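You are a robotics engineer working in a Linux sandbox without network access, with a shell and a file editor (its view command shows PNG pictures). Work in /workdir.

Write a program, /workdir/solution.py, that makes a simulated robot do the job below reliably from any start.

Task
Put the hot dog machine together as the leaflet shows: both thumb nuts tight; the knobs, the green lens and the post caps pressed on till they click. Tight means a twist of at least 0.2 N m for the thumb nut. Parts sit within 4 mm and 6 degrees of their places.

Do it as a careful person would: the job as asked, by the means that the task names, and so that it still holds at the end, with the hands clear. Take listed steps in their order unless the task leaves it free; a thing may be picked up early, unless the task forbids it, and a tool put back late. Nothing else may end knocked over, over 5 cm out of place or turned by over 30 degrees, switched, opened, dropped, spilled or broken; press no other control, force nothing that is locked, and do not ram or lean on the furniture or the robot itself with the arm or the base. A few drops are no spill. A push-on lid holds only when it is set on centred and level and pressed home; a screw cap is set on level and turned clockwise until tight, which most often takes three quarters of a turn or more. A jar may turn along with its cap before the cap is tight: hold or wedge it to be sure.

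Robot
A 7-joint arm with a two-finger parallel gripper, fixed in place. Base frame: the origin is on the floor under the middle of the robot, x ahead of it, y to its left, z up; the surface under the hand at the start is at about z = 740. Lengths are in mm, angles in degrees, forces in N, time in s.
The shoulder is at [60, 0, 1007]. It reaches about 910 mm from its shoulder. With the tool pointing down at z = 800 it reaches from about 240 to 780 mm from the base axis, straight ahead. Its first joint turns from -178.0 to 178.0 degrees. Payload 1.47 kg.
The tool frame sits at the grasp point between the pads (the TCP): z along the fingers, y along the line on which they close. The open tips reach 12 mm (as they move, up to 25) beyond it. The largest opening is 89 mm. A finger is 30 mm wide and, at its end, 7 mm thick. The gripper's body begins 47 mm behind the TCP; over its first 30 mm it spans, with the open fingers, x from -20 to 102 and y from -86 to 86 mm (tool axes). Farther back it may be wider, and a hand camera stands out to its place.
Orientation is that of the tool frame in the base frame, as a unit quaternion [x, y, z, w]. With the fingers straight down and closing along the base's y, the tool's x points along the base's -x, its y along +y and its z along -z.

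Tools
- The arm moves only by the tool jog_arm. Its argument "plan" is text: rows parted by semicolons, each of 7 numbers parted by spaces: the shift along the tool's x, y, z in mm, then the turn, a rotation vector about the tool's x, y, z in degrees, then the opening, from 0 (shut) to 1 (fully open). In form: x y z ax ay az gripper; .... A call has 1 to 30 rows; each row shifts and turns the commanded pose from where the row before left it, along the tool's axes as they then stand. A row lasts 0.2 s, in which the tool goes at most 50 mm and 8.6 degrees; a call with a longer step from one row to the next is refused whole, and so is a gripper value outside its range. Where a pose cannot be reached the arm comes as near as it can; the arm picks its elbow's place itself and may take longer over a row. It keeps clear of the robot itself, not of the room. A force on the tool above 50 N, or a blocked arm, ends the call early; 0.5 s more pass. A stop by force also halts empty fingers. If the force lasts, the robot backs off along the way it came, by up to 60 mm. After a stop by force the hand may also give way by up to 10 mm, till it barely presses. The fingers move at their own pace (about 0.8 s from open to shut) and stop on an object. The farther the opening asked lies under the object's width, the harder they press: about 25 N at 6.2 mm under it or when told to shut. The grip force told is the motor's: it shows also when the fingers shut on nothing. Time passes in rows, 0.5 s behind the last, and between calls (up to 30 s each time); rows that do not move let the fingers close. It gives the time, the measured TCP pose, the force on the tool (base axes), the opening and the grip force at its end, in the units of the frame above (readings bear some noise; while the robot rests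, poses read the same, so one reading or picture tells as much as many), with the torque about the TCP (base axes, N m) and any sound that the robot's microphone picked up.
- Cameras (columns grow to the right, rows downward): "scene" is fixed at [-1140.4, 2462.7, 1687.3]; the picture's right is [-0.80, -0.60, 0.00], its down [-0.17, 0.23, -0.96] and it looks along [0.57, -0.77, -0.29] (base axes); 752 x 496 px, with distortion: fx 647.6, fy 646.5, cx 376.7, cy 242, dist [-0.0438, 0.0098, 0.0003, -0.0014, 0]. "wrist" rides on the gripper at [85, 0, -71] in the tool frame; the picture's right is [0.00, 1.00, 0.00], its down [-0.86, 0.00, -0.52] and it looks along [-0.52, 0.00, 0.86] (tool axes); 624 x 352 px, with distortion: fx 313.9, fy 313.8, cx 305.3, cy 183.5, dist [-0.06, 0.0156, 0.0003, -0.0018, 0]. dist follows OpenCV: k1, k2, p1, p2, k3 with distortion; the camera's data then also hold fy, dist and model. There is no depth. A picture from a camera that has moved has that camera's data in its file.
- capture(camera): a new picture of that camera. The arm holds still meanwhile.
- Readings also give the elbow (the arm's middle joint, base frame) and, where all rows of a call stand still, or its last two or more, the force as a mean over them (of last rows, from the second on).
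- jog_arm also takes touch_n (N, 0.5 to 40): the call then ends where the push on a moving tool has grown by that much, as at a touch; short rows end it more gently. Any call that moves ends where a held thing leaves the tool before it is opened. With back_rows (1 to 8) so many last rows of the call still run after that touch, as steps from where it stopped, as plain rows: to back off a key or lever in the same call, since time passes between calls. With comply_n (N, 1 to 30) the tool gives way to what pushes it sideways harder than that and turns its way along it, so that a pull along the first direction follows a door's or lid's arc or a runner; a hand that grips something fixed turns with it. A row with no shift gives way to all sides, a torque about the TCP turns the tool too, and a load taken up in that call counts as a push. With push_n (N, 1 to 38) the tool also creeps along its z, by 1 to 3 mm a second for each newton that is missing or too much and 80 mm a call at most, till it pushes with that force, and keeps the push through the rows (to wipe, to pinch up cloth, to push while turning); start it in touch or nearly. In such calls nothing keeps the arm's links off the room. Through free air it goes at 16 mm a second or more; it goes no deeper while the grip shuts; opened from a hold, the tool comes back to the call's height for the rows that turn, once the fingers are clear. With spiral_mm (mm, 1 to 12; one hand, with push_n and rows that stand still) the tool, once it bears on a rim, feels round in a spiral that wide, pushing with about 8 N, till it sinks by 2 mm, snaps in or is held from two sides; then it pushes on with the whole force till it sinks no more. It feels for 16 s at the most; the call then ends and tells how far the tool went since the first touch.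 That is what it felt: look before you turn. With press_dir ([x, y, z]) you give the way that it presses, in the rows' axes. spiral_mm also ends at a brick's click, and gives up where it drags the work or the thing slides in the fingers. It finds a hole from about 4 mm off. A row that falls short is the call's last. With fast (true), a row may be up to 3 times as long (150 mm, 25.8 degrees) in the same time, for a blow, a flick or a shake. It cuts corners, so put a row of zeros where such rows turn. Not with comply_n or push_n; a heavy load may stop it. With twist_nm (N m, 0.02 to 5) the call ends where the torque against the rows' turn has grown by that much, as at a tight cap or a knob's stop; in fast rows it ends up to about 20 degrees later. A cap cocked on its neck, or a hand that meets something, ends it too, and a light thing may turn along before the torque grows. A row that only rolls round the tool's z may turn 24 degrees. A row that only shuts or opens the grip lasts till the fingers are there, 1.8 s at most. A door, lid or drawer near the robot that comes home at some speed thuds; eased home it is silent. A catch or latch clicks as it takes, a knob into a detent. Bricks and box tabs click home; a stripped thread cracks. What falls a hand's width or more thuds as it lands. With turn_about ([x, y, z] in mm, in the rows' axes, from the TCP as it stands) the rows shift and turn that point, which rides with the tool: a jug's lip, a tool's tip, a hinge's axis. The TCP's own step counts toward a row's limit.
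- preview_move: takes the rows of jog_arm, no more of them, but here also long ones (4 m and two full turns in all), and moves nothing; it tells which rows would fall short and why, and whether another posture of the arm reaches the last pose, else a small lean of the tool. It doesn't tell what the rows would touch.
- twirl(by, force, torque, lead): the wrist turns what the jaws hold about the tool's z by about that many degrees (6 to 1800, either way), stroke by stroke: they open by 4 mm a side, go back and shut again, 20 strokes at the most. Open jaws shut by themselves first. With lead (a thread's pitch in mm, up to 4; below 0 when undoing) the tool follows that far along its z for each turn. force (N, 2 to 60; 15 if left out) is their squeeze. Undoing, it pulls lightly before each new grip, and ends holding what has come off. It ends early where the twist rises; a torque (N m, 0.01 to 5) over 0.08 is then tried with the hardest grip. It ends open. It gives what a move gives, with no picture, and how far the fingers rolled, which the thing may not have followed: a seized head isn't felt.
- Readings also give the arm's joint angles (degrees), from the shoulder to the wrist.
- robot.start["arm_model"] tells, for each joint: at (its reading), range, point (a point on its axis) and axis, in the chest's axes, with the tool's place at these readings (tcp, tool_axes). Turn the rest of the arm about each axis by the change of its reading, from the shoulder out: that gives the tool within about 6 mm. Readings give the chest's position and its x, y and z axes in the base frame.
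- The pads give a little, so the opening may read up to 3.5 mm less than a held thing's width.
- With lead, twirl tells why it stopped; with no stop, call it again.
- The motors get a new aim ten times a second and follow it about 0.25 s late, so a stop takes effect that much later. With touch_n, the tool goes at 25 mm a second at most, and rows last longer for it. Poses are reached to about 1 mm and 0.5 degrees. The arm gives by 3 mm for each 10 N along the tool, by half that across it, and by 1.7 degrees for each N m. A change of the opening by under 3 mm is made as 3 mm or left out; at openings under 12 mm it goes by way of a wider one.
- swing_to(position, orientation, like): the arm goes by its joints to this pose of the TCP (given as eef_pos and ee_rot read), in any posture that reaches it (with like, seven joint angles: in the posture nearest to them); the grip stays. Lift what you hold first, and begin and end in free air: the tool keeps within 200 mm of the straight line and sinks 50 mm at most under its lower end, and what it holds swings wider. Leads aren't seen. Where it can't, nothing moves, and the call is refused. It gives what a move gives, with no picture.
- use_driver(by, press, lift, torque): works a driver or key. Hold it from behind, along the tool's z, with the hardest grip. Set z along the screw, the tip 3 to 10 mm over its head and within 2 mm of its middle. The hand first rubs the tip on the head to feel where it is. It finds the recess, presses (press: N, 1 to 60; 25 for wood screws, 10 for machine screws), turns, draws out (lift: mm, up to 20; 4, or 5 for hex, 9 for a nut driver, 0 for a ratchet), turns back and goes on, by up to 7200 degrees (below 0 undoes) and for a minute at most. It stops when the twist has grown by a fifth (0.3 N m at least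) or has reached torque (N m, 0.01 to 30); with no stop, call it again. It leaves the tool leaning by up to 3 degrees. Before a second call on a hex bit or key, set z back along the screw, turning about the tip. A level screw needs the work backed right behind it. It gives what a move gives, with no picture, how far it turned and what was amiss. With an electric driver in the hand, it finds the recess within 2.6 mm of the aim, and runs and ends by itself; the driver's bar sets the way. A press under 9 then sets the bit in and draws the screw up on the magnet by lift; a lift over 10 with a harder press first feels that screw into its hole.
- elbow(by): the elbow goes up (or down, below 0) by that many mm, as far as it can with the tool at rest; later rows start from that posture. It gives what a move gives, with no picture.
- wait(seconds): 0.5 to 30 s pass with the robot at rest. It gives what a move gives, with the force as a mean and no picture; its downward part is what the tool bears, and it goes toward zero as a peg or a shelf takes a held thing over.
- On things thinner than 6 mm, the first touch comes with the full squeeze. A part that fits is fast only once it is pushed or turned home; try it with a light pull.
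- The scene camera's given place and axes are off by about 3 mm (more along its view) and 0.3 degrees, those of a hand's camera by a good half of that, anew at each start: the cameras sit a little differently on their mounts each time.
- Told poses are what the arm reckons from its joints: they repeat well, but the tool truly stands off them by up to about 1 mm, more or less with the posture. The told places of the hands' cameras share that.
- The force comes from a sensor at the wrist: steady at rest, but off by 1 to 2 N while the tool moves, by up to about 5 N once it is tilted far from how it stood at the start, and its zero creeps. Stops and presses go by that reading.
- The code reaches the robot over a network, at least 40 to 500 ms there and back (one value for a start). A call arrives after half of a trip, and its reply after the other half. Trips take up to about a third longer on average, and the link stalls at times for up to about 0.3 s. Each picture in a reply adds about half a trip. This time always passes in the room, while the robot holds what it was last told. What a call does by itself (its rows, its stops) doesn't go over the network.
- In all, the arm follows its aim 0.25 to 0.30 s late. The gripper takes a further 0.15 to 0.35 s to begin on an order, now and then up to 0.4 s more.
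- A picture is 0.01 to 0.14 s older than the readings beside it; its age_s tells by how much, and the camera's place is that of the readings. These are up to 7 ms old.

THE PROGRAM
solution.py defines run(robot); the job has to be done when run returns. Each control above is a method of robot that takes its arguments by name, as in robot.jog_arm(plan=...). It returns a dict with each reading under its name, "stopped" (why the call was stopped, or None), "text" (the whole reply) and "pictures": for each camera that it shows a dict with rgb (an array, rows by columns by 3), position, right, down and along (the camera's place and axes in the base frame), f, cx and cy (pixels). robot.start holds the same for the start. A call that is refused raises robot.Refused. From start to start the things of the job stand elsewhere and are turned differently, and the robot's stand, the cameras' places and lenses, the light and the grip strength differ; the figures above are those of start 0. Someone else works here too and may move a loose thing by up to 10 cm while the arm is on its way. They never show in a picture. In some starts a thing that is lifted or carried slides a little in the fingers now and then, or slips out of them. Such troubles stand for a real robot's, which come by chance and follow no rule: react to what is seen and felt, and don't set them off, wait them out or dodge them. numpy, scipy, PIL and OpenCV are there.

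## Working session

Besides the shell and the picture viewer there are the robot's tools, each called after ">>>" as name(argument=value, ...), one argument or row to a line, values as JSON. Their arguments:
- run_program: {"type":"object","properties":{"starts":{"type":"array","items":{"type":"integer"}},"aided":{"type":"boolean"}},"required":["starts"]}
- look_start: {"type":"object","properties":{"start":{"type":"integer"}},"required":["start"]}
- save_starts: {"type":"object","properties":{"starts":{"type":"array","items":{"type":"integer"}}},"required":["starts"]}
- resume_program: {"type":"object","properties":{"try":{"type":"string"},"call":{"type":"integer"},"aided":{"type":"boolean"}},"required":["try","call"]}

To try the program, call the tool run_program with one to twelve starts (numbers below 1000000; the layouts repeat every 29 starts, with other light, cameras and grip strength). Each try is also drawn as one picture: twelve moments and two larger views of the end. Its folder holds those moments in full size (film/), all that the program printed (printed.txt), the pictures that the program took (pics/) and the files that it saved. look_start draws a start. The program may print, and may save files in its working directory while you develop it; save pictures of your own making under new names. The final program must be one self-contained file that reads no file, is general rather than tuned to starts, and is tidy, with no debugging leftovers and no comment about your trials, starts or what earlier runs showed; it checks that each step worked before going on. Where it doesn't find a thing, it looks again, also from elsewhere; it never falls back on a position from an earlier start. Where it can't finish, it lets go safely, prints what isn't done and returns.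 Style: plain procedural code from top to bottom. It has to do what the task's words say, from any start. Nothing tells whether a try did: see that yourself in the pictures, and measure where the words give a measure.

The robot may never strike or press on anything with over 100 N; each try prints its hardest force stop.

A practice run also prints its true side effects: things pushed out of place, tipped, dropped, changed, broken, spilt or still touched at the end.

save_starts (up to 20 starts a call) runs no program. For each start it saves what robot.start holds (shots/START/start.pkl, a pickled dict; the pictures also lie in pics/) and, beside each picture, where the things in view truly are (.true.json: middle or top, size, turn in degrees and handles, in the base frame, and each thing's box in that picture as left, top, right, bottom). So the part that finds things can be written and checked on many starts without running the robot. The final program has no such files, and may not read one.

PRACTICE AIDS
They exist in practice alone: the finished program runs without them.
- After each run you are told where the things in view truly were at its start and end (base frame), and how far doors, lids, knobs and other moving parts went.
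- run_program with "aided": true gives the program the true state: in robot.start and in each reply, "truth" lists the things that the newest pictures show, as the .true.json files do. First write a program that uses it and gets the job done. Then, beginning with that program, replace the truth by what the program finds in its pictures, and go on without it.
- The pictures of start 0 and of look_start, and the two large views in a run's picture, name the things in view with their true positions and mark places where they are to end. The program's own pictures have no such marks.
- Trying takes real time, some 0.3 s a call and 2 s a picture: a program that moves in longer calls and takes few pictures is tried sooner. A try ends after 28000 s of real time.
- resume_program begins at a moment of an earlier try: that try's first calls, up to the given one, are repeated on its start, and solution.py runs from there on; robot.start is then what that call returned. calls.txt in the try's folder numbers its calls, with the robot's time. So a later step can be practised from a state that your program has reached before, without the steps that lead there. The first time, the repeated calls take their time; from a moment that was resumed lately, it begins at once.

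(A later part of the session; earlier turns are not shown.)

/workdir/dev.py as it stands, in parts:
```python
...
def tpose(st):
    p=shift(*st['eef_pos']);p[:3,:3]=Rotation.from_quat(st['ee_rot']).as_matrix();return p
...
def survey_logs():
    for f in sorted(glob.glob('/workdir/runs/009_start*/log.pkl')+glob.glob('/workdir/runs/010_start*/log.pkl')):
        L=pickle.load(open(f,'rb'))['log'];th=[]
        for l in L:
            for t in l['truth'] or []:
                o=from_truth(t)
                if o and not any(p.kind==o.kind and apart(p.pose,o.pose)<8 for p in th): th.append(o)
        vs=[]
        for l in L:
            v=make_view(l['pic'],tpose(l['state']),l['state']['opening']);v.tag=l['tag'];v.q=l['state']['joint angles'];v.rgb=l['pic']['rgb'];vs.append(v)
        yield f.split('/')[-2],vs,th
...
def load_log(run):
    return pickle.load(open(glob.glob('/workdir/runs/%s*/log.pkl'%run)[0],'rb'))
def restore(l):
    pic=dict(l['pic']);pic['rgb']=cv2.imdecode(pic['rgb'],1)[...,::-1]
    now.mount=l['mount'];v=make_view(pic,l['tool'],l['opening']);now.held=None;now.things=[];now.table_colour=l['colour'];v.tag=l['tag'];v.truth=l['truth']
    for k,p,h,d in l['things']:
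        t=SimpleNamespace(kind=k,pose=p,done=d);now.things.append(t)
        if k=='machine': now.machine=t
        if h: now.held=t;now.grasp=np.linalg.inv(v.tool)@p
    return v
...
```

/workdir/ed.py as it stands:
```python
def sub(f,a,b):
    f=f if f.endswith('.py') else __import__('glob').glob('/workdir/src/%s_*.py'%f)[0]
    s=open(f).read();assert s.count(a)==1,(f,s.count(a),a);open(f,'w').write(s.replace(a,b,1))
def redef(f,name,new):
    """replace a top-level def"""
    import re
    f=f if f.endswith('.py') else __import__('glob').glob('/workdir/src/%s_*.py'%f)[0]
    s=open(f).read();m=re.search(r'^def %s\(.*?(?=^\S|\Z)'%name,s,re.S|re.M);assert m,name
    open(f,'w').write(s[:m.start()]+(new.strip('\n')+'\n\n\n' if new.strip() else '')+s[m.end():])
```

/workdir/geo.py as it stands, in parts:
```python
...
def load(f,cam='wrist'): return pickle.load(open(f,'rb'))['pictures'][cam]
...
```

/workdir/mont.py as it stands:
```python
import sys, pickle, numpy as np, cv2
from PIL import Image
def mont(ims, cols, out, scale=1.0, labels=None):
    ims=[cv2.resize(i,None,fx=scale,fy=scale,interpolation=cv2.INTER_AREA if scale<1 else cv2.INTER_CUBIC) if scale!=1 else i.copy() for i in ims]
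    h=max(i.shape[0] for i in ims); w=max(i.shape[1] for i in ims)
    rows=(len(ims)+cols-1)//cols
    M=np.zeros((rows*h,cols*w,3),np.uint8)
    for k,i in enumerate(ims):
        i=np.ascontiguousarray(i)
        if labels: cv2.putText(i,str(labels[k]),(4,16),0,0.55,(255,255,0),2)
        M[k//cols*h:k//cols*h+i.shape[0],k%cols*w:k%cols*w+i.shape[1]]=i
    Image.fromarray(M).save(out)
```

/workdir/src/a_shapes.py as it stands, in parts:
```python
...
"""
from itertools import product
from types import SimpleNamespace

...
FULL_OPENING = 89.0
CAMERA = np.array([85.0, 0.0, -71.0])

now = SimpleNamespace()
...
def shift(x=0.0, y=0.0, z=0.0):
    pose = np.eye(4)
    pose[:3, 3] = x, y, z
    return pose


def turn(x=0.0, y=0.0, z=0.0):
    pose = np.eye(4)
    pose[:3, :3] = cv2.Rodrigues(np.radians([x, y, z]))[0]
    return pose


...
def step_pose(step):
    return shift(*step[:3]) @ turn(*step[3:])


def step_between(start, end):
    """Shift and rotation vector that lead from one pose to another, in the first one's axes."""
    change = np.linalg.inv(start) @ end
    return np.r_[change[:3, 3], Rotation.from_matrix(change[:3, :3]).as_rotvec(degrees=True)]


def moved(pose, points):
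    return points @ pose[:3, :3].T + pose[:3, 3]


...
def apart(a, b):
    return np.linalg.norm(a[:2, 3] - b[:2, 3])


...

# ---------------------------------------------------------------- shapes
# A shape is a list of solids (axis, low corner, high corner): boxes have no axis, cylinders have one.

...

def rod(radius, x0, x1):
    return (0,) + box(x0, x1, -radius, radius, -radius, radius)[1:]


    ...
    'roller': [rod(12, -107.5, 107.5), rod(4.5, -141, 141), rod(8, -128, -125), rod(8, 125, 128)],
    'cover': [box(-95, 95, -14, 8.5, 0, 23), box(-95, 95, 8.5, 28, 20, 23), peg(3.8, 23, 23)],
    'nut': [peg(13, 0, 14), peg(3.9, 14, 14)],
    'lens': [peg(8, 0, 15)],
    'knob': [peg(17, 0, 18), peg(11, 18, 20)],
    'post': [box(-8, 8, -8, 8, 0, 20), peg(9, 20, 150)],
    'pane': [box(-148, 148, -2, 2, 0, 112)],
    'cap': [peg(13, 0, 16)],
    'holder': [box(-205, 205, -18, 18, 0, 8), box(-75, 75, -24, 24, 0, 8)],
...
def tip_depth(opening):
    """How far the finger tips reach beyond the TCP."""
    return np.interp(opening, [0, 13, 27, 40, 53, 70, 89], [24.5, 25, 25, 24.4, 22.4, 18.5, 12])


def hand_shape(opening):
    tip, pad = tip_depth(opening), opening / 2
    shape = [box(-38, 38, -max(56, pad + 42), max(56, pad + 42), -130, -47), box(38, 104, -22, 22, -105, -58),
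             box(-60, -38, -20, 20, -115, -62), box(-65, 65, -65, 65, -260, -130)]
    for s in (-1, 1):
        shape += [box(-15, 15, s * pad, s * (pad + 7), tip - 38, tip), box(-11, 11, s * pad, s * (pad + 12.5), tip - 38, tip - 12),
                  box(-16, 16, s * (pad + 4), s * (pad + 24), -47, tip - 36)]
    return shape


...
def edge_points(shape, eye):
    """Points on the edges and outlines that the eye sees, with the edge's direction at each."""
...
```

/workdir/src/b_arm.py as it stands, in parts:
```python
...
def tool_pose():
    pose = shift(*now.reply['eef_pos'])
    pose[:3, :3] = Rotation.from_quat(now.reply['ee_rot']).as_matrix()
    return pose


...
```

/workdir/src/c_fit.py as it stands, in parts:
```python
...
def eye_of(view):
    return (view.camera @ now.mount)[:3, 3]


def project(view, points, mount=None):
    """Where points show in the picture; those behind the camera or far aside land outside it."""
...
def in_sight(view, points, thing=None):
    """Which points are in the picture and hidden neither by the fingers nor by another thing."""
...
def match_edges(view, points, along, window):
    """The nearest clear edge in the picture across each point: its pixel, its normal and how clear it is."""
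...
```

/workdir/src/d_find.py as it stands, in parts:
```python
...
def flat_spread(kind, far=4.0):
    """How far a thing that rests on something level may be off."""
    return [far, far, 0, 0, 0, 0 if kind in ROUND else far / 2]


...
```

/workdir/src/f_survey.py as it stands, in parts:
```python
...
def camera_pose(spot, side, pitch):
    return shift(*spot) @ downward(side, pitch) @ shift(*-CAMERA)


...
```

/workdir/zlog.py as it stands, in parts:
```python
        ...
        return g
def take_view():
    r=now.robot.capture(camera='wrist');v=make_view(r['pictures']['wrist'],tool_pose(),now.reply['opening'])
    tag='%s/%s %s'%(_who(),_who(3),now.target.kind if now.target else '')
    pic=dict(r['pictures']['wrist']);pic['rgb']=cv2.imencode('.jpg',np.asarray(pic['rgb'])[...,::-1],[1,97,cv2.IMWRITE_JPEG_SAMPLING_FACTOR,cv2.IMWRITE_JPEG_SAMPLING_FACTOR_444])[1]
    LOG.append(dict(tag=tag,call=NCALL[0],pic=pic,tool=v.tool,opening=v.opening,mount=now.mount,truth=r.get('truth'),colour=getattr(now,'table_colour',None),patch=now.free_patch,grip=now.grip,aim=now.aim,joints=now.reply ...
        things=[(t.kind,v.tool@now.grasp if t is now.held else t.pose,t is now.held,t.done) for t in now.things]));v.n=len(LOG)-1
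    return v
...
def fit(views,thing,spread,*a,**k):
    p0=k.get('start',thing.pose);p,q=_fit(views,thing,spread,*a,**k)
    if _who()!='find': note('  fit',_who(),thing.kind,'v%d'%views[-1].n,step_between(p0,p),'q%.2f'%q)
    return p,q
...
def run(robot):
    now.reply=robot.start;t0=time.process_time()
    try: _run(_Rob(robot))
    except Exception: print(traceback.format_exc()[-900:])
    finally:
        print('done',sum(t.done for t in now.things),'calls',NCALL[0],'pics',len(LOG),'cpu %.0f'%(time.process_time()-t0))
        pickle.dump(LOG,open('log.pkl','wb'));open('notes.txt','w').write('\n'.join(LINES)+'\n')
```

```bash
cd /workdir && cat > t28.py <<'E'
from dev import *
NOM=shift(85.08,0,-70.83)@turn(-24.38,-24.39,87.57)
for run in('016_start0','016_start3','016_start1','016_start24'):
    L=load_log(run)
    A=np.vstack([np.c_[l['tool'][:3,:3],np.eye(3)] for l in L]);b=np.concatenate([np.array(l['pic']['position'])-l['tool'][:3,3] for l in L]);base=np.linalg.lstsq(A,b,rcond=None)[0][3:]
    cal=[i for i,l in enumerate(L) if 'look_over' in l['tag']][:16]
    test=[i for i,l in enumerate(L) if 'is_seated' in l['tag'] or 'follow_slide' in l['tag']]
    for mode in 'abc':
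        def get(i):
            v=restore(L[i])
            if mode=='b': v.camera=v.tool@NOM
            if mode=='c': v.camera=shift(*-base)@v.camera
            return v
        V=[get(i) for i in cal];now.mount=np.eye(4);M=restore(L[cal[-1]+1]) and now.machine;now.mount=np.eye(4)
        mp,q=fit(V,M,flat_spread('machine'),(5,4,3,2,1.5,1.5),mount_spread=MOUNT_SPREAD);mount=now.mount;E=[];Y=[]
        for i in test:
            v=get(i);now.mount=mount
            spot=moved(v.tool,np.array([0,0,60.]))
            p,qq=fit([v],now.machine,flat_spread('machine',2),(3,2,1.5),start=mp,near=spot)
            if qq>.5: E.append((moved(p@np.linalg.inv(mp),spot)-spot)[:2])
            if now.held and now.held.kind in('nut','strip','roller','knob','cap','lens'):
                P=fit([v],now.held,[2,2,2,0,2,0],(5,3,2,1.5),start=v.tool@now.grasp)[0];Y.append((np.linalg.inv(v.tool)@P)[1,3])
        E=np.array(E);print(run,mode,'q%.3f'%q,'mount',step_between(np.eye(4),mount),'n',len(E),'mean',E.mean(0),'sd',E.std(0),'held y %.2f sd %.2f'%(np.median(Y),np.std(Y)))
E
python3 t28.py
```

```text
016_start0 a q0.853 mount [-0.39  1.16  0.25 -0.14 -0.13  0.01] n 35 mean [ 0.12 -0.09] sd [0.26 0.27] held y 0.64 sd 0.34
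016_start0 b q0.820 mount [-0.51  1.63 -0.18 -0.08 -0.09  0.  ] n 35 mean [ 0.12 -0.07] sd [0.31 0.39] held y -0.06 sd 0.13
016_start0 c q0.852 mount [-0.4   1.48 -0.34 -0.12 -0.14  0.01] n 35 mean [ 0.15 -0.09] sd [0.27 0.33] held y -0.03 sd 0.34
016_start3 a q0.811 mount [ 1.21 -1.05  0.   -0.22  0.14 -0.11] n 23 mean [-0.15 -0.12] sd [0.41 0.32] held y -0.32 sd 0.46
016_start3 b q0.813 mount [ 1.38 -0.78 -0.59 -0.25  0.1  -0.18] n 23 mean [ 0.19 -0.24] sd [0.25 0.29] held y 0.34 sd 0.16
016_start3 c q0.812 mount [ 1.19 -0.65 -0.65 -0.2   0.13 -0.12] n 23 mean [-0.12 -0.24] sd [0.34 0.28] held y 0.32 sd 0.24
016_start1 a q0.839 mount [ 0.15  1.21 -0.59 -0.16  0.04 -0.01] n 23 mean [-0.07 -0.05] sd [0.26 0.16] held y -0.69 sd 0.39
016_start1 b q0.825 mount [-0.21  1.39 -1.13 -0.2   0.1  -0.05] n 23 mean [ 0.16 -0.03] sd [0.26 0.22] held y -0.34 sd 0.08
016_start1 c q0.839 mount [ 0.15  1.49 -1.14 -0.15  0.04 -0.01] n 23 mean [-0.02 -0.08] sd [0.27 0.16] held y 0.01 sd 0.18
016_start24 a q0.793 mount [ 1.8  -0.99 -1.1  -0.14  0.05  0.02] n 15 mean [-0.32  0.04] sd [0.34 0.32] held y -0.70 sd 0.88
016_start24 b q0.786 mount [ 1.96 -0.54 -1.7  -0.09 -0.    0.04] n 16 mean [-0.07  0.08] sd [0.17 0.26] held y 0.05 sd 0.14
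016_start24 c q0.794 mount [ 1.8  -0.72 -1.59 -0.12  0.05  0.02] n 15 mean [-0.3   0.07] sd [0.33 0.35] held y -0.17 sd 0.31
```

```bash
cd /workdir && python3 - <<'E'
from ed import *
sub('a',"CAMERA = np.array([85.0, 0.0, -71.0])\n","")
sub('a',"""# ---------------------------------------------------------------- shapes
""","""CAMERA = shift(85.1, 0, -70.8) @ turn(-24.38, -24.39, 87.57)


# ---------------------------------------------------------------- shapes
""")
redef('c','take_view','''
def take_view():
    return make_view(now.robot.capture(camera='wrist')['pictures']['wrist'], now.reply['eef_pos'], now.reply['opening'])
''')
redef('c','make_view','''
def make_view(picture, position, opening):
    """The camera's axes are told more finely than the tool's, but its place is better reckoned from the tool's."""
    tool = shift(*position)
    tool[:3, :3] = Rotation.from_matrix(np.array([picture['right'], picture['down'], picture['along']]).T @ CAMERA[:3, :3].T).as_matrix()
    image = cv2.GaussianBlur(np.asarray(picture['rgb'], np.float32), (0, 0), 0.6)
    return SimpleNamespace(image=image, camera=tool @ CAMERA, tool=tool, opening=opening, focal=np.array([picture['f'], picture['fy']]),
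                           centre=np.array([picture['cx'], picture['cy']]), bend=picture['dist'])
''')
sub('f','shift(*-CAMERA)','shift(*-CAMERA[:3, 3])')
sub('dev.py',"v=make_view(pic,l['tool'],l['opening'])","v=make_view(pic,l['tool'][:3,3],l['opening'])")
sub('dev.py',"make_view(l['pic'],tpose(l['state']),","make_view(l['pic'],l['state']['eef_pos'],")
sub('zlog.py',"make_view(r['pictures']['wrist'],tool_pose(),","make_view(r['pictures']['wrist'],now.reply['eef_pos'],")
E
cat > t29.py <<'E'
from dev import *
# calibrated mounts per run under the new camera rule
out={}
for run in('016_start0','016_start3','016_start1','016_start24','015_start4','016_start23','016_start4'):
    L=load_log(run if run[:3]!='015' else '014_start4')
    cal=[i for i,l in enumerate(L) if 'look_over' in l['tag']][:16]
    V=[restore(L[i]) for i in cal];restore(L[cal[-1]+1]);M=now.machine;now.mount=np.eye(4)
    mp,q=fit(V,M,flat_spread('machine'),(5,4,3,2,1.5,1.5),mount_spread=MOUNT_SPREAD);out[run]=(now.mount,mp);print(run,'%.3f'%q,step_between(np.eye(4),now.mount))
pickle.dump(out,open('tmp/mounts.pkl','wb'))
E
python3 t29.py; cat > t30.py <<'E'
from dev import *
M=pickle.load(open('tmp/mounts.pkl','rb'))
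D={k:[] for k in ROUND}
for run in('016_start0','016_start3','015_start4'):
    L=load_log(run)
    for i,l in enumerate(L):
        k=l['tag'].split()[-1]
        if k in ROUND and l['tag'].startswith('pick_up/pick_up') and not any(h for *_,h,d in l['things']) and L[i-1]['tag'].startswith('look_above/pick') and not(run=='016_start0' and l['call']>690):
            V=[restore(L[i-1]),restore(l)];t=min([t for t in now.things if t.kind==k],key=lambda t:apart(t.pose,V[1].tool));D[k].append((V,t,M[run][0]))
def score(k,shape):
    SHAPES[k]=shape;S=[]
    for V,t,m in D[k]:
        now.mount=m;now.things=[t];now.held=None
        p,q=fit(V,t,flat_spread(k,2),(3,2,1.5));r=[]
        for v in V:
            P,A=edge_points(shape,moved(np.linalg.inv(p),eye_of(v)));P=moved(p,P);px,n,w=match_edges(v,P,A@p[:3,:3].T,2.5)
            e=((project(v,P)-px)*n).sum(1);r.append(np.mean(np.exp(-(e/.7)**2)*np.minimum(w*2,1)))
        S.append(np.mean(r))
    return np.mean(S)
F={'cap':(lambda a:[peg(a[0],0,a[1]),peg(a[2],a[3],a[3])],[13,12,9.5,16]),
   'knob':(lambda a:[peg(a[0],0,a[1]),peg(a[2],a[3],a[3]),peg(a[4],a[5],a[5])],[17,13,15,18.5,11,20]),
   'lens':(lambda a:[peg(a[0],0,a[1]),peg(a[2],a[3],a[3])],[8,8,7,12]),
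   'nut':(lambda a:[peg(a[0],0,a[1]),peg(a[2],a[1],a[1])],[13,14,3.9])}
for k,(f,a) in F.items():
    a=np.array(a,float);old=score(k,SHAPES[k]);best=score(k,f(a))
    for st in(1,.5,.25):
        for _ in range(2):
            for i in range(len(a)):
                for s in(-st,st):
                    b=a.copy();b[i]+=s;x=score(k,f(b))
                    if x>best: best,a=x,b
    print(k,len(D[k]),'old %.3f new %.3f'%(old,best),a)
E
python3 t30.py
```

```text
016_start0 0.833 [-0.45  1.74 -0.39 -0.07 -0.12 -0.  ]
016_start3 0.804 [ 1.58 -0.66 -0.71 -0.21  0.07 -0.13]
016_start1 0.823 [ 0.06  1.34 -1.29 -0.19  0.04 -0.04]
016_start24 0.794 [ 1.55 -0.65 -1.65 -0.11  0.09  0.  ]
015_start4 0.847 [-1.16 -0.14 -3.66 -0.14  0.14 -0.27]
016_start23 0.861 [-0.38  1.4  -1.03 -0.16  0.06 -0.05]
016_start4 0.835 [-1.27 -0.13 -3.8  -0.12  0.15 -0.22]
cap 2 old 0.337 new 0.775 [12.25 13.5   9.   16.5 ]
knob 5 old 0.417 new 0.627 [16.75 13.5  15.5  19.   11.25 20.25]
lens 3 old 0.394 new 0.600 [ 8.  9.  7. 13.]
nut 8 old 0.436 new 0.657 [12.5  15.    4.15]
```

```bash
cd /workdir && python3 - <<'E'
from ed import *
sub('a',"from itertools import product\n","from functools import lru_cache\nfrom itertools import product\n")
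sub('a',"""def rod(radius, x0, x1):
    return (0,) + box(x0, x1, -radius, radius, -radius, radius)[1:]
""","""def rod(radius, x0, x1, y=0.0, z=0.0):
    return (0,) + box(x0, x1, y - radius, y + radius, z - radius, z + radius)[1:]
""")
sub('a',"""    'nut': [peg(13, 0, 14), peg(3.9, 14, 14)],
    'lens': [peg(8, 0, 15)],
    'knob': [peg(17, 0, 18), peg(11, 18, 20)],
""","""    'nut': [peg(12.7, 0, 14.4), peg(4, 0, 0), peg(4, 14.4, 14.4)],
    'lens': [peg(8, 0, 9), peg(4.5, 0, 0), peg(7, 12.8, 12.8)],
    'knob': [peg(16.8, 0, 13.3), peg(3.3, 0, 0), peg(15.5, 18.7, 18.7), peg(11.2, 20, 20)],
""")
sub('a',"'cap': [peg(13, 0, 16)],","'cap': [peg(12.5, 0, 13.2), peg(9.4, 0, 0), peg(9, 16.2, 16.2)],")
sub('a',"box(-95, 95, 8.5, 28, 20, 23), peg(3.8, 23, 23)],","box(-95, 95, 8.5, 28, 20, 23), peg(3.8, 0, 0), peg(3.8, 23, 23)],")
sub('a',"""                  box(-16, 16, s * (pad + 4), s * (pad + 24), -47, tip - 36)]""","""                  box(-16, 16, s * (pad + 4), s * (pad + 24), -47, tip - 36), box(-16, 16, s * (pad + 20), s * (pad + 35), -55, tip - 51)]""")
redef('c','fit','''
def fit(views, thing, spread, windows=(7, 5, 3, 2, 1.5), start=None, pivot=None, near=None, mount_spread=np.zeros(6)):
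    """The pose at which the thing's edges lie on those in the pictures, and the share of them that do.

    spread tells how far it may be shifted and turned in its own axes or those of the pivot, and mount_spread
    the same for the camera on its mount. With near, only the edges round that point count.
    """
    start = thing.pose if start is None else start
    pivot = start if pivot is None else pivot
    spread, riding = np.r_[spread, mount_spread], np.linalg.inv(pivot) @ start
    free, change, mount = np.flatnonzero(spread), np.zeros(12), now.mount
    for window in windows:
        pose, pairs = pivot @ step_pose(change[:6]) @ riding, []
        for view in views:
            points, along = edge_points(SHAPES[thing.kind], moved(np.linalg.inv(pose), eye_of(view)))
            seen = in_sight(view, moved(pose, points), thing)
            if seen.sum() > 5:
                pixels, normal, weight = match_edges(view, moved(pose, points[seen]), along[seen] @ pose[:3, :3].T, window)
                focus = np.ones(seen.sum()) if near is None else np.exp(-(np.linalg.norm(moved(pose, points[seen]) - near, axis=1) / 130) ** 2)
                pairs.append((view, points[seen], pixels, normal, weight, focus))
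        if not pairs:
            return start, 0.0

        def misses(values):
            tried, tried_mount = pivot @ step_pose(values[:6]) @ riding, mount @ step_pose(values[6:])
            return np.concatenate([((project(view, moved(tried, points), tried_mount) - pixels) * normal).sum(1)
                                   for view, points, pixels, normal, _, _ in pairs])

        weight, focus = (np.concatenate([pair[i] for pair in pairs]) for i in (4, 5))
        for _ in range(3):
            miss = misses(change)
            slopes = np.array([(misses(change + 1e-3 * np.eye(12)[i]) - miss) / 1e-3 for i in free])
            trust = weight * focus / (1 + (4 * miss / window) ** 2)
            change[free] -= np.linalg.solve(slopes * trust @ slopes.T + np.diag(spread[free] ** -2.0),
                                            slopes @ (trust * miss) + change[free] / spread[free] ** 2)
        now.mount = mount @ step_pose(change[6:])
    on_edge = (np.abs(misses(change)) < 0.8) & (weight > 0.25)
    return pivot @ step_pose(change[:6]) @ riding, (on_edge * focus).sum() / max(focus.sum(), 15)
''')
E
cat > t31.py <<'E'
from dev import *
M=pickle.load(open('tmp/mounts.pkl','rb'))
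CEN={'tray':(0,0,13),'strip':(0,0,14),'roller':(0,0,0),'cover':(0,7,11.5),'nut':(0,0,7),'lens':(0,0,7.5),'knob':(0,0,10),'post':(0,0,75),'pane':(0,0,56),'cap':(0,0,8)}
np.set_printoptions(precision=1)
rows=[]
for run in('016_start0','016_start3','015_start4','016_start24'):
    L=load_log(run)
    for i,l in enumerate(L):
        if l['tag'].startswith('follow_slide'):
            a=restore(L[i-1]);Ta=now.things;ha=now.held;b=restore(l);now.mount=M[run][0];k=now.held.kind;g=now.grasp
            if k=='pane' and i>64: continue
            def F(v,dz=0,w=(5,3,2,1.5)):
                piv=v.tool@shift(z=tip_depth(v.opening)-8);p,q=fit([v],now.held,[2,0,2,0,3,0],w,start=shift(z=-dz)@v.tool@g,pivot=piv)
                return step_between(piv,p@np.linalg.inv(v.tool@g)@piv)[[0,2,4]],q
            B=[F(b,dz) for dz in(0,4,8,12)];now.things,now.held=Ta,ha;A=F(a)
            j=int(np.argmax([q+.05*(n==0) for n,(_,q) in enumerate(B)]))
            rows.append((k,'%s %3d %-6s grip %s q%.2f | diff %s q%.2f j%d'%(run[-7:],i,k,A[0],A[1],B[j][0]-A[0],B[j][1],j)))
for k,r in sorted(rows,key=lambda r:r[0]): print(r)
E
python3 t31.py
```

```text
Traceback (most recent call last):
  File "/workdir/t31.py", line 15, in <module>
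    B=[F(b,dz) for dz in(0,4,8,12)];now.things,now.held=Ta,ha;A=F(a)
                                                                ~^^^
  File "/workdir/t31.py", line 13, in F
    piv=v.tool@shift(z=tip_depth(v.opening)-8);p,q=fit([v],now.held,[2,0,2,0,3,0],w,start=shift(z=-dz)@v.tool@g,pivot=piv)
                                                   ~~~^^^^^^^^^^^^^^^^^^^^^^^^^^^^^^^^^^^^^^^^^^^^^^^^^^^^^^^^^^^^^^^^^^^^
  File "/workdir/src/c_fit.py", line 83, in fit
    points, along = edge_points(SHAPES[thing.kind], moved(np.linalg.inv(pose), eye_of(view)))
                                       ^^^^^^^^^^
AttributeError: 'NoneType' object has no attribute 'kind'
```

```bash
cd /workdir && ls && wc -l src/*.py && cat src/a_shapes.py src/b_arm.py
```

```text
__pycache__
base.py
body.py
build.sh
dev.py
ed.py
geo.py
mont.py
nt.sh
off.py
pics
prep.py
res.py
runs
sh.py
shots
slides.py
solution.py
src
start0
t1.py
t10.py
t11.py
t12.py
t13.py
t14.py
t15.py
t16.py
t17.py
t18.py
t19.py
t2.py
t20.py
t21.py
t22.py
t23.py
t24.py
t25.py
t26.py
t27.py
t28.py
t29.py
t3.py
t30.py
t31.py
t4.py
t5.py
t6.py
t7.py
t8.py
t9.py
tmp
tr.py
trial.py
tw.py
zlog.py
  220 src/a_shapes.py
  163 src/b_arm.py
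  108 src/c_fit.py
  150 src/d_find.py
   93 src/e_plan.py
  114 src/f_survey.py
  266 src/g_steps.py
 1114 total
"""Puts the hot dog machine together in the order of its leaflet, by the wrist camera and by touch.

Lengths are in mm, angles in degrees, and a pose is a 4 x 4 matrix in the base frame.
"""
from functools import lru_cache
from itertools import product
from types import SimpleNamespace

import cv2
import numpy as np
from scipy.spatial.transform import Rotation

TABLE = 740.0
SHOULDER = np.array([60.0, 0.0, 1007.0])
FULL_OPENING = 89.0

now = SimpleNamespace()


# ---------------------------------------------------------------- poses

def shift(x=0.0, y=0.0, z=0.0):
    pose = np.eye(4)
    pose[:3, 3] = x, y, z
    return pose


def turn(x=0.0, y=0.0, z=0.0):
    pose = np.eye(4)
    pose[:3, :3] = cv2.Rodrigues(np.radians([x, y, z]))[0]
    return pose


def frame(x=0.0, y=0.0, z=0.0, yaw=0.0):
    return shift(x, y, z) @ turn(z=yaw)


def step_pose(step):
    return shift(*step[:3]) @ turn(*step[3:])


def step_between(start, end):
    """Shift and rotation vector that lead from one pose to another, in the first one's axes."""
    change = np.linalg.inv(start) @ end
    return np.r_[change[:3, 3], Rotation.from_matrix(change[:3, :3]).as_rotvec(degrees=True)]


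def moved(pose, points):
    return points @ pose[:3, :3].T + pose[:3, 3]


def yaw_of(pose):
    return np.degrees(np.arctan2(pose[1, 0], pose[0, 0]))


def wrapped(angle):
    return (angle + 180) % 360 - 180


def bearing(point):
    """Direction of a point as seen from the shoulder."""
    return np.degrees(np.arctan2(point[1] - SHOULDER[1], point[0] - SHOULDER[0]))


def apart(a, b):
    return np.linalg.norm(a[:2, 3] - b[:2, 3])


def downward(side, pitch=0.0, roll=0.0):
    """Fingers down with the camera toward side; pitch swings the fingers toward the camera's side."""
    return turn(z=side) @ turn(x=180) @ turn(y=pitch) @ turn(x=roll)


CAMERA = shift(85.1, 0, -70.8) @ turn(-24.38, -24.39, 87.57)


# ---------------------------------------------------------------- shapes
# A shape is a list of solids (axis, low corner, high corner): boxes have no axis, cylinders have one.

def box(x0, x1, y0, y1, z0, z1):
    corners = np.array([[x0, y0, z0], [x1, y1, z1]], float)
    return None, corners.min(0), corners.max(0)


def peg(radius, z0, z1, x=0.0, y=0.0):
    return (2,) + box(x - radius, x + radius, y - radius, y + radius, z0, z1)[1:]


def rod(radius, x0, x1, y=0.0, z=0.0):
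    return (0,) + box(x0, x1, y - radius, y + radius, z - radius, z + radius)[1:]


def walls(outer, inner, z0, z1):
    """Four walls between two rectangles, each given as x0, x1, y0, y1."""
    return [box(outer[0], inner[0], outer[2], outer[3], z0, z1), box(inner[1], outer[1], outer[2], outer[3], z0, z1),
            box(inner[0], inner[1], outer[2], inner[2], z0, z1), box(inner[0], inner[1], inner[3], outer[3], z0, z1)]


def square(x, y, half):
    return x - half, x + half, y - half, y + half


def machine_shape():
    """The origin lies on the table under the middle of the well, and the front panel toward -y."""
    shape = [box(-165, 165, -160, -95, 4, 54.2), box(-125, 125, -95, 95, 4, 50), peg(4, 54.2, 62.6, 0, -138)]
    for s in (-1, 1):
        shape += walls((*sorted((s * 125, s * 165)), -95, 95), (*sorted((s * 128.8, s * 141.8)), -88.8, 88.8), 4, 85.2)
        shape += walls(square(s * 148, -113, 12), square(s * 148, -113, 8.5), 54.2, 75.3)
        shape += [box(-125, 125, s * 85.3, s * 95, 50, 75), peg(3, 85.2, 120.6, s * 150.6),
                  peg(7.8, 54.2, 57, s * 60, -138), peg(2.9, 57, 68.5, s * 60, -138)]
    return shape


SHAPES = {
    'machine': machine_shape(),
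    'tray': walls((-121, 121, -81, 81), (-118, 118, -78, 78), 0, 18) + [box(-38, 38, -6, 6, 2, 26)],
    'strip': [box(-88, 88, -6, 6, 0, 16)] + [box(max(x - 12.2, -88), min(x + 12.2, 88), -6, 6, 16, 28) for x in range(-90, 91, 36)],
    'roller': [rod(12, -107.5, 107.5), rod(4.5, -141, 141), rod(8, -128, -125), rod(8, 125, 128)],
    'cover': [box(-95, 95, -14, 8.5, 0, 23), box(-95, 95, 8.5, 28, 20, 23), peg(3.8, 0, 0), peg(3.8, 23, 23)],
    'nut': [peg(12.7, 0, 14.4), peg(4, 0, 0), peg(4, 14.4, 14.4)],
    'lens': [peg(8, 0, 9), peg(4.5, 0, 0), peg(7, 12.8, 12.8)],
    'knob': [peg(16.8, 0, 13.3), peg(3.3, 0, 0), peg(15.5, 18.7, 18.7), peg(11.2, 20, 20)],
    'post': [box(-8, 8, -8, 8, 0, 20), peg(9, 20, 150)],
    'pane': [box(-148, 148, -2, 2, 0, 112)],
    'cap': [peg(12.5, 0, 13.2), peg(9.4, 0, 0), peg(9, 16.2, 16.2)],
    'holder': [box(-205, 205, -18, 18, 0, 8), box(-75, 75, -24, 24, 0, 8)],
    'rack': [box(s * 66, s * 78, -119, 119, 0, 23) for s in (-1, 1)],
    'leaflet': [box(-215, 215, 0.46 * z, 135, z, z + 30) for z in range(0, 270, 30)],
    'stand': [peg(80, 0, 400)],
}
ROUND = ('nut', 'lens', 'knob', 'cap')


def tip_depth(opening):
    """How far the finger tips reach beyond the TCP."""
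    return np.interp(opening, [0, 13, 27, 40, 53, 70, 89], [24.5, 25, 25, 24.4, 22.4, 18.5, 12])


def hand_shape(opening):
    tip, pad = tip_depth(opening), opening / 2
    shape = [box(-38, 38, -max(56, pad + 42), max(56, pad + 42), -130, -47), box(38, 104, -22, 22, -105, -58),
             box(-60, -38, -20, 20, -115, -62), box(-65, 65, -65, 65, -260, -130)]
    for s in (-1, 1):
        shape += [box(-15, 15, s * pad, s * (pad + 7), tip - 38, tip), box(-11, 11, s * pad, s * (pad + 12.5), tip - 38, tip - 12),
                  box(-16, 16, s * (pad + 4), s * (pad + 24), -47, tip - 36), box(-16, 16, s * (pad + 20), s * (pad + 35), -55, tip - 51)]
    return shape


def distance_to(shape, points):
    """How far each point is from the shape; below zero inside it."""
    nearest = np.full(len(points), np.inf)
    for axis, low, high in shape:
        half, offset = (high - low) / 2, np.abs(points - (low + high) / 2).T
        if axis is None:
            over = offset - half[:, None]
        else:
            over = np.array([offset[axis] - half[axis], np.hypot(offset[axis - 1], offset[axis - 2]) - half[axis - 1]])
        nearest = np.minimum(nearest, np.sqrt((np.maximum(over, 0) ** 2).sum(0)) + np.minimum(over.max(0), 0))
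    return nearest


def hidden(shape, points, eye, swell=-0.15):
    """Which points lie behind the shape as seen from the eye."""
    found = np.zeros(len(points), bool)
    for axis, low, high in shape:
        half = (high - low) / 2 + swell
        if half.min() <= 0:
            continue
        start, way = (points - (low + high) / 2) / half, (eye - points) / half + 1e-9
        ends = np.array([(-1 - start) / way, (1 - start) / way])
        enter, leave = ends.min(0).max(1), ends.max(0).min(1)
        if axis is not None:
            start, way = np.delete(start, axis, 1), np.delete(way, axis, 1)
            a, b, c = (way ** 2).sum(1), (start * way).sum(1), (start ** 2).sum(1) - 1
            root = np.sqrt(np.maximum(b * b - a * c, 0))
            enter, leave = np.maximum(enter, (-b - root) / a), np.minimum(leave, (-b + root) / a)
        found |= np.minimum(leave, 1) > np.maximum(enter, 0)
    return found


def edge_points(shape, eye):
    """Points on the edges and outlines that the eye sees, with the edge's direction at each."""
    units, rows = np.eye(3), []
    for axis, low, high in shape:
        middle, half = (low + high) / 2, (high - low) / 2
        for a in range(3) if axis is None else [axis]:
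            u, v, w = units[a], units[(a + 1) % 3], units[(a + 2) % 3]
            count = int(half[a] / 1.25)
            line = middle + np.outer((np.arange(count) + 0.5) / max(count, 1) * 2 - 1, u * half)
            if axis is None:
                rows += [(line + (s * v + t * w) * half, u, s * v, t * w) for s, t in product((-1, 1), repeat=2) if count > 1]
                continue
            radius = half @ v
            angle = np.linspace(0, 2 * np.pi, max(12, int(radius * 4)), endpoint=False)
            out = np.outer(np.cos(angle), v) + np.outer(np.sin(angle), w)
            rows += [(middle + s * u * half + radius * out, np.cross(u, out), s * u, 0 * u) for s in ((-1, 1) if half[a] else (1,))]
            sight = complex((eye - middle) @ v, (eye - middle) @ w)
            for s in (-1, 1) if abs(sight) > 1.1 * radius else ():
                graze = np.angle(sight) + s * np.arccos(radius / abs(sight))
                rows.append((line + radius * (np.cos(graze) * v + np.sin(graze) * w), u, 0 * u, 0 * u))
    points, along, one, other = (np.vstack([np.broadcast_to(row[i], row[0].shape) for row in rows]) for i in range(4))
    keep = ~hidden(shape, points, eye)
    for probe in (one - other, other - one, one + other):
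        keep &= (distance_to(shape, points + 0.3 * probe) > 0) | ~other.any(1)
    return points[keep], along[keep]


def skin_points(shape, spacing):
    """Points all over the surfaces of a shape."""
    clouds = []
    for axis, low, high in shape:
        unit = np.stack(np.meshgrid(*[np.linspace(-1, 1, int(size / spacing) + 2) for size in high - low]), -1).reshape(-1, 3)
        unit = unit[np.abs(unit).max(1) == 1]
        if axis is not None:
            across = np.arange(3) != axis
            unit[:, across] /= np.maximum(np.linalg.norm(unit[:, across], axis=1, keepdims=True), 1)
        clouds.append((low + high) / 2 + unit * (high - low) / 2)
    return np.vstack(clouds)


# ---------------------------------------------------------------- arm

class Mishap(Exception):
    """A step did not go as it should."""


def tool_pose():
    pose = shift(*now.reply['eef_pos'])
    pose[:3, :3] = Rotation.from_quat(now.reply['ee_rot']).as_matrix()
    return pose


def jog(steps, **options):
    """Runs rows with the present grip and keeps track of the pose that the arm has been told."""
    for first in range(0, len(steps), 30):
        rows = np.round(steps[first:first + 30], 3)
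        plan = '; '.join(' '.join('%.3f' % value for value in (*row, now.grip / FULL_OPENING)) for row in rows)
        now.reply = now.robot.jog_arm(plan=plan, **options)
        now.clicked |= bool(now.reply.get('heard'))
        for row in rows:
            now.aim = now.aim @ step_pose(row)
        if now.reply['stopped'] or 'out of reach' in now.reply['text']:
            now.aim = tool_pose()
            return False
    return True


def follow(poses, stride=45.0, **options):
    """Goes through the poses in straight lines; tells whether it got to the last one."""
    steps, here = [], now.aim
    for goal in poses:
        whole = step_between(here, goal)
        count = int(max(np.linalg.norm(whole[:3]) / stride, np.linalg.norm(whole[3:]) / 8)) + 1
        for left in range(count, 0, -1):
            steps.append(step_between(here, goal) / left)
            here = here @ step_pose(steps[-1])
    return jog(steps, **options)


def move(poses, stride=45.0):
    if not follow(poses, stride):
        raise Mishap('the arm was stopped on its way')


def set_grip(opening):
    now.grip = min(opening, FULL_OPENING)
    jog([np.zeros(6)] * 2)


def feel_down(depth, force=5.0, stride=3.0):
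    """Goes straight down till something is felt; tells whether that happened."""
    start = now.aim
    if follow([shift(z=-depth) @ start], stride, touch_n=force):
        return False
    now.aim = shift(z=tool_pose()[2, 3] - start[2, 3]) @ start
    return True


def push_down(force, **options):
    """Presses straight down with a force; the hand stays where that leaves it."""
    axes = now.aim[:3, :3].copy()
    jog([np.zeros(6)] * 8, push_n=force, press_dir=(-axes[2]).tolist(), **options)
    now.aim = tool_pose()
    now.aim[:3, :3] = axes


def wrist_distance(pose):
    """How far the wrist's centre is from the shoulder with the tool at this pose."""
    out = pose[:3, 3] - 247 * pose[:3, 2] - SHOULDER
    crank = np.r_[out[:2], 0]
    crank -= (crank @ pose[:3, 2]) * pose[:3, 2]
    return np.linalg.norm(out - 76 * crank / np.linalg.norm(crank))


def wrist_roll(pose):
    """The camera's side, counted from straight outward."""
    return wrapped(yaw_of(pose) - bearing(pose[:3, 3] - 247 * pose[:3, 2]))


def in_reach(pose, spare=0.0):
    return 132 + spare < wrist_distance(pose) < 642 - spare and abs(wrist_roll(pose)) < 171 - spare / 2


def drawn_in(pose):
    """The pose, shifted toward or away from the shoulder till the arm reaches it."""
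    for _ in range(40):
        distance = wrist_distance(pose)
        if 132 < distance < 642:
            break
        pose = frame(yaw=bearing(pose[:3, 3])) @ shift(5 if distance < 300 else -5) @ frame(yaw=-bearing(pose[:3, 3])) @ pose
    return pose


def swing(goal):
    """Goes to a pose by the joints, with the elbow up and the wrist unwound; tells whether there was such a way."""
    like = [float(bearing(goal[:3, 3])), 0, 0, 90, 0, 90, -float(wrist_roll(goal))]
    try:
        now.reply = now.robot.swing_to(position=goal[:3, 3].tolist(), orientation=Rotation.from_matrix(goal[:3, :3]).as_quat().tolist(), like=like)
    except now.robot.Refused:
        return False
    now.aim = tool_pose() if now.reply['stopped'] else goal
    return True


# ---------------------------------------------------------------- free room

def hand_points(opening):
    shape = hand_shape(opening)
    fingers = [solid for solid in shape if solid[2][2] > -5]
    return np.vstack([skin_points(shape, 13), skin_points(fingers, 5)])


def clearance(pose, points, without=(), enough=15.0):
    """How near points that ride on the pose come to the things around, but for some things or kinds."""
    points, nearest = moved(pose, points), enough
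    for thing in now.things:
        if not any(other is thing or other == thing.kind for other in (*without, now.held)):
            shape, local = SHAPES[thing.kind], moved(np.linalg.inv(thing.pose), points)
            low, high = np.min([solid[1] for solid in shape], 0), np.max([solid[2] for solid in shape], 0)
            local = local[((local > low - nearest) & (local < high + nearest)).all(1)]
            if len(local):
                nearest = min(nearest, distance_to(shape, local).min())
    return nearest


def arc(start, goal, height):
    """Poses that rise, swing round the shoulder at the height, and come down at the goal."""
    ends = []
    for pose in (start, goal):
        side = bearing(pose[:3, 3] - 247 * pose[:3, 2]) + wrist_roll(pose)
        tilt = step_between(downward(side), pose)[3:]
        angle = bearing(pose[:3, 3])
        ends.append(np.r_[angle, np.linalg.norm(pose[:2, 3] - SHOULDER[:2]), angle + wrapped(side - wrist_roll(pose) - angle) + wrist_roll(pose), tilt])
    change = np.abs(ends[1] - ends[0])
    count = int(max(np.radians(change[0]) * max(ends[0][1], ends[1][1]) / 30, change[1] / 30, change[2:].max() / 7)) + 2
    path = [shift(z=z - start[2, 3]) @ start for z in np.arange(start[2, 3], height, 30)[1:]]
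    for angle, radius, side, *tilt in np.linspace(ends[0], ends[1], count):
        spot = moved(frame(*SHOULDER[:2], height, angle), np.array([radius, 0, 0]))
        path.append(shift(*spot) @ downward(side) @ turn(*tilt))
    down = [shift(z=z - goal[2, 3]) @ goal for z in np.arange(goal[2, 3], height, 30)[:0:-1]]
    return [drawn_in(pose) for pose in path], [drawn_in(pose) for pose in down] + [goal]


def travel(goal):
    """Takes the hand, and what it holds, to the goal by the lowest way that clears everything."""
    points = hand_points(now.reply['opening'])
    if now.held:
        points = np.vstack([points, moved(now.grasp, skin_points(SHAPES[now.held.kind], 8))])
    lowest = max(now.aim[2, 3], goal[2, 3])
    for height in np.arange(lowest, max(lowest + 1, 1180), 10):
        path, down = arc(now.aim, goal, height)
        if all(clearance(pose, points) > 12 for pose in path if pose[2, 3] > height - 0.1):
            break
    move(path + down)


def go_to(goal):
    """Takes the empty hand to the goal and sets the arm's posture there."""
    travel(goal)
    if abs(wrapped(now.reply['joint angles'][2])) > 8:
        swing(goal)
```

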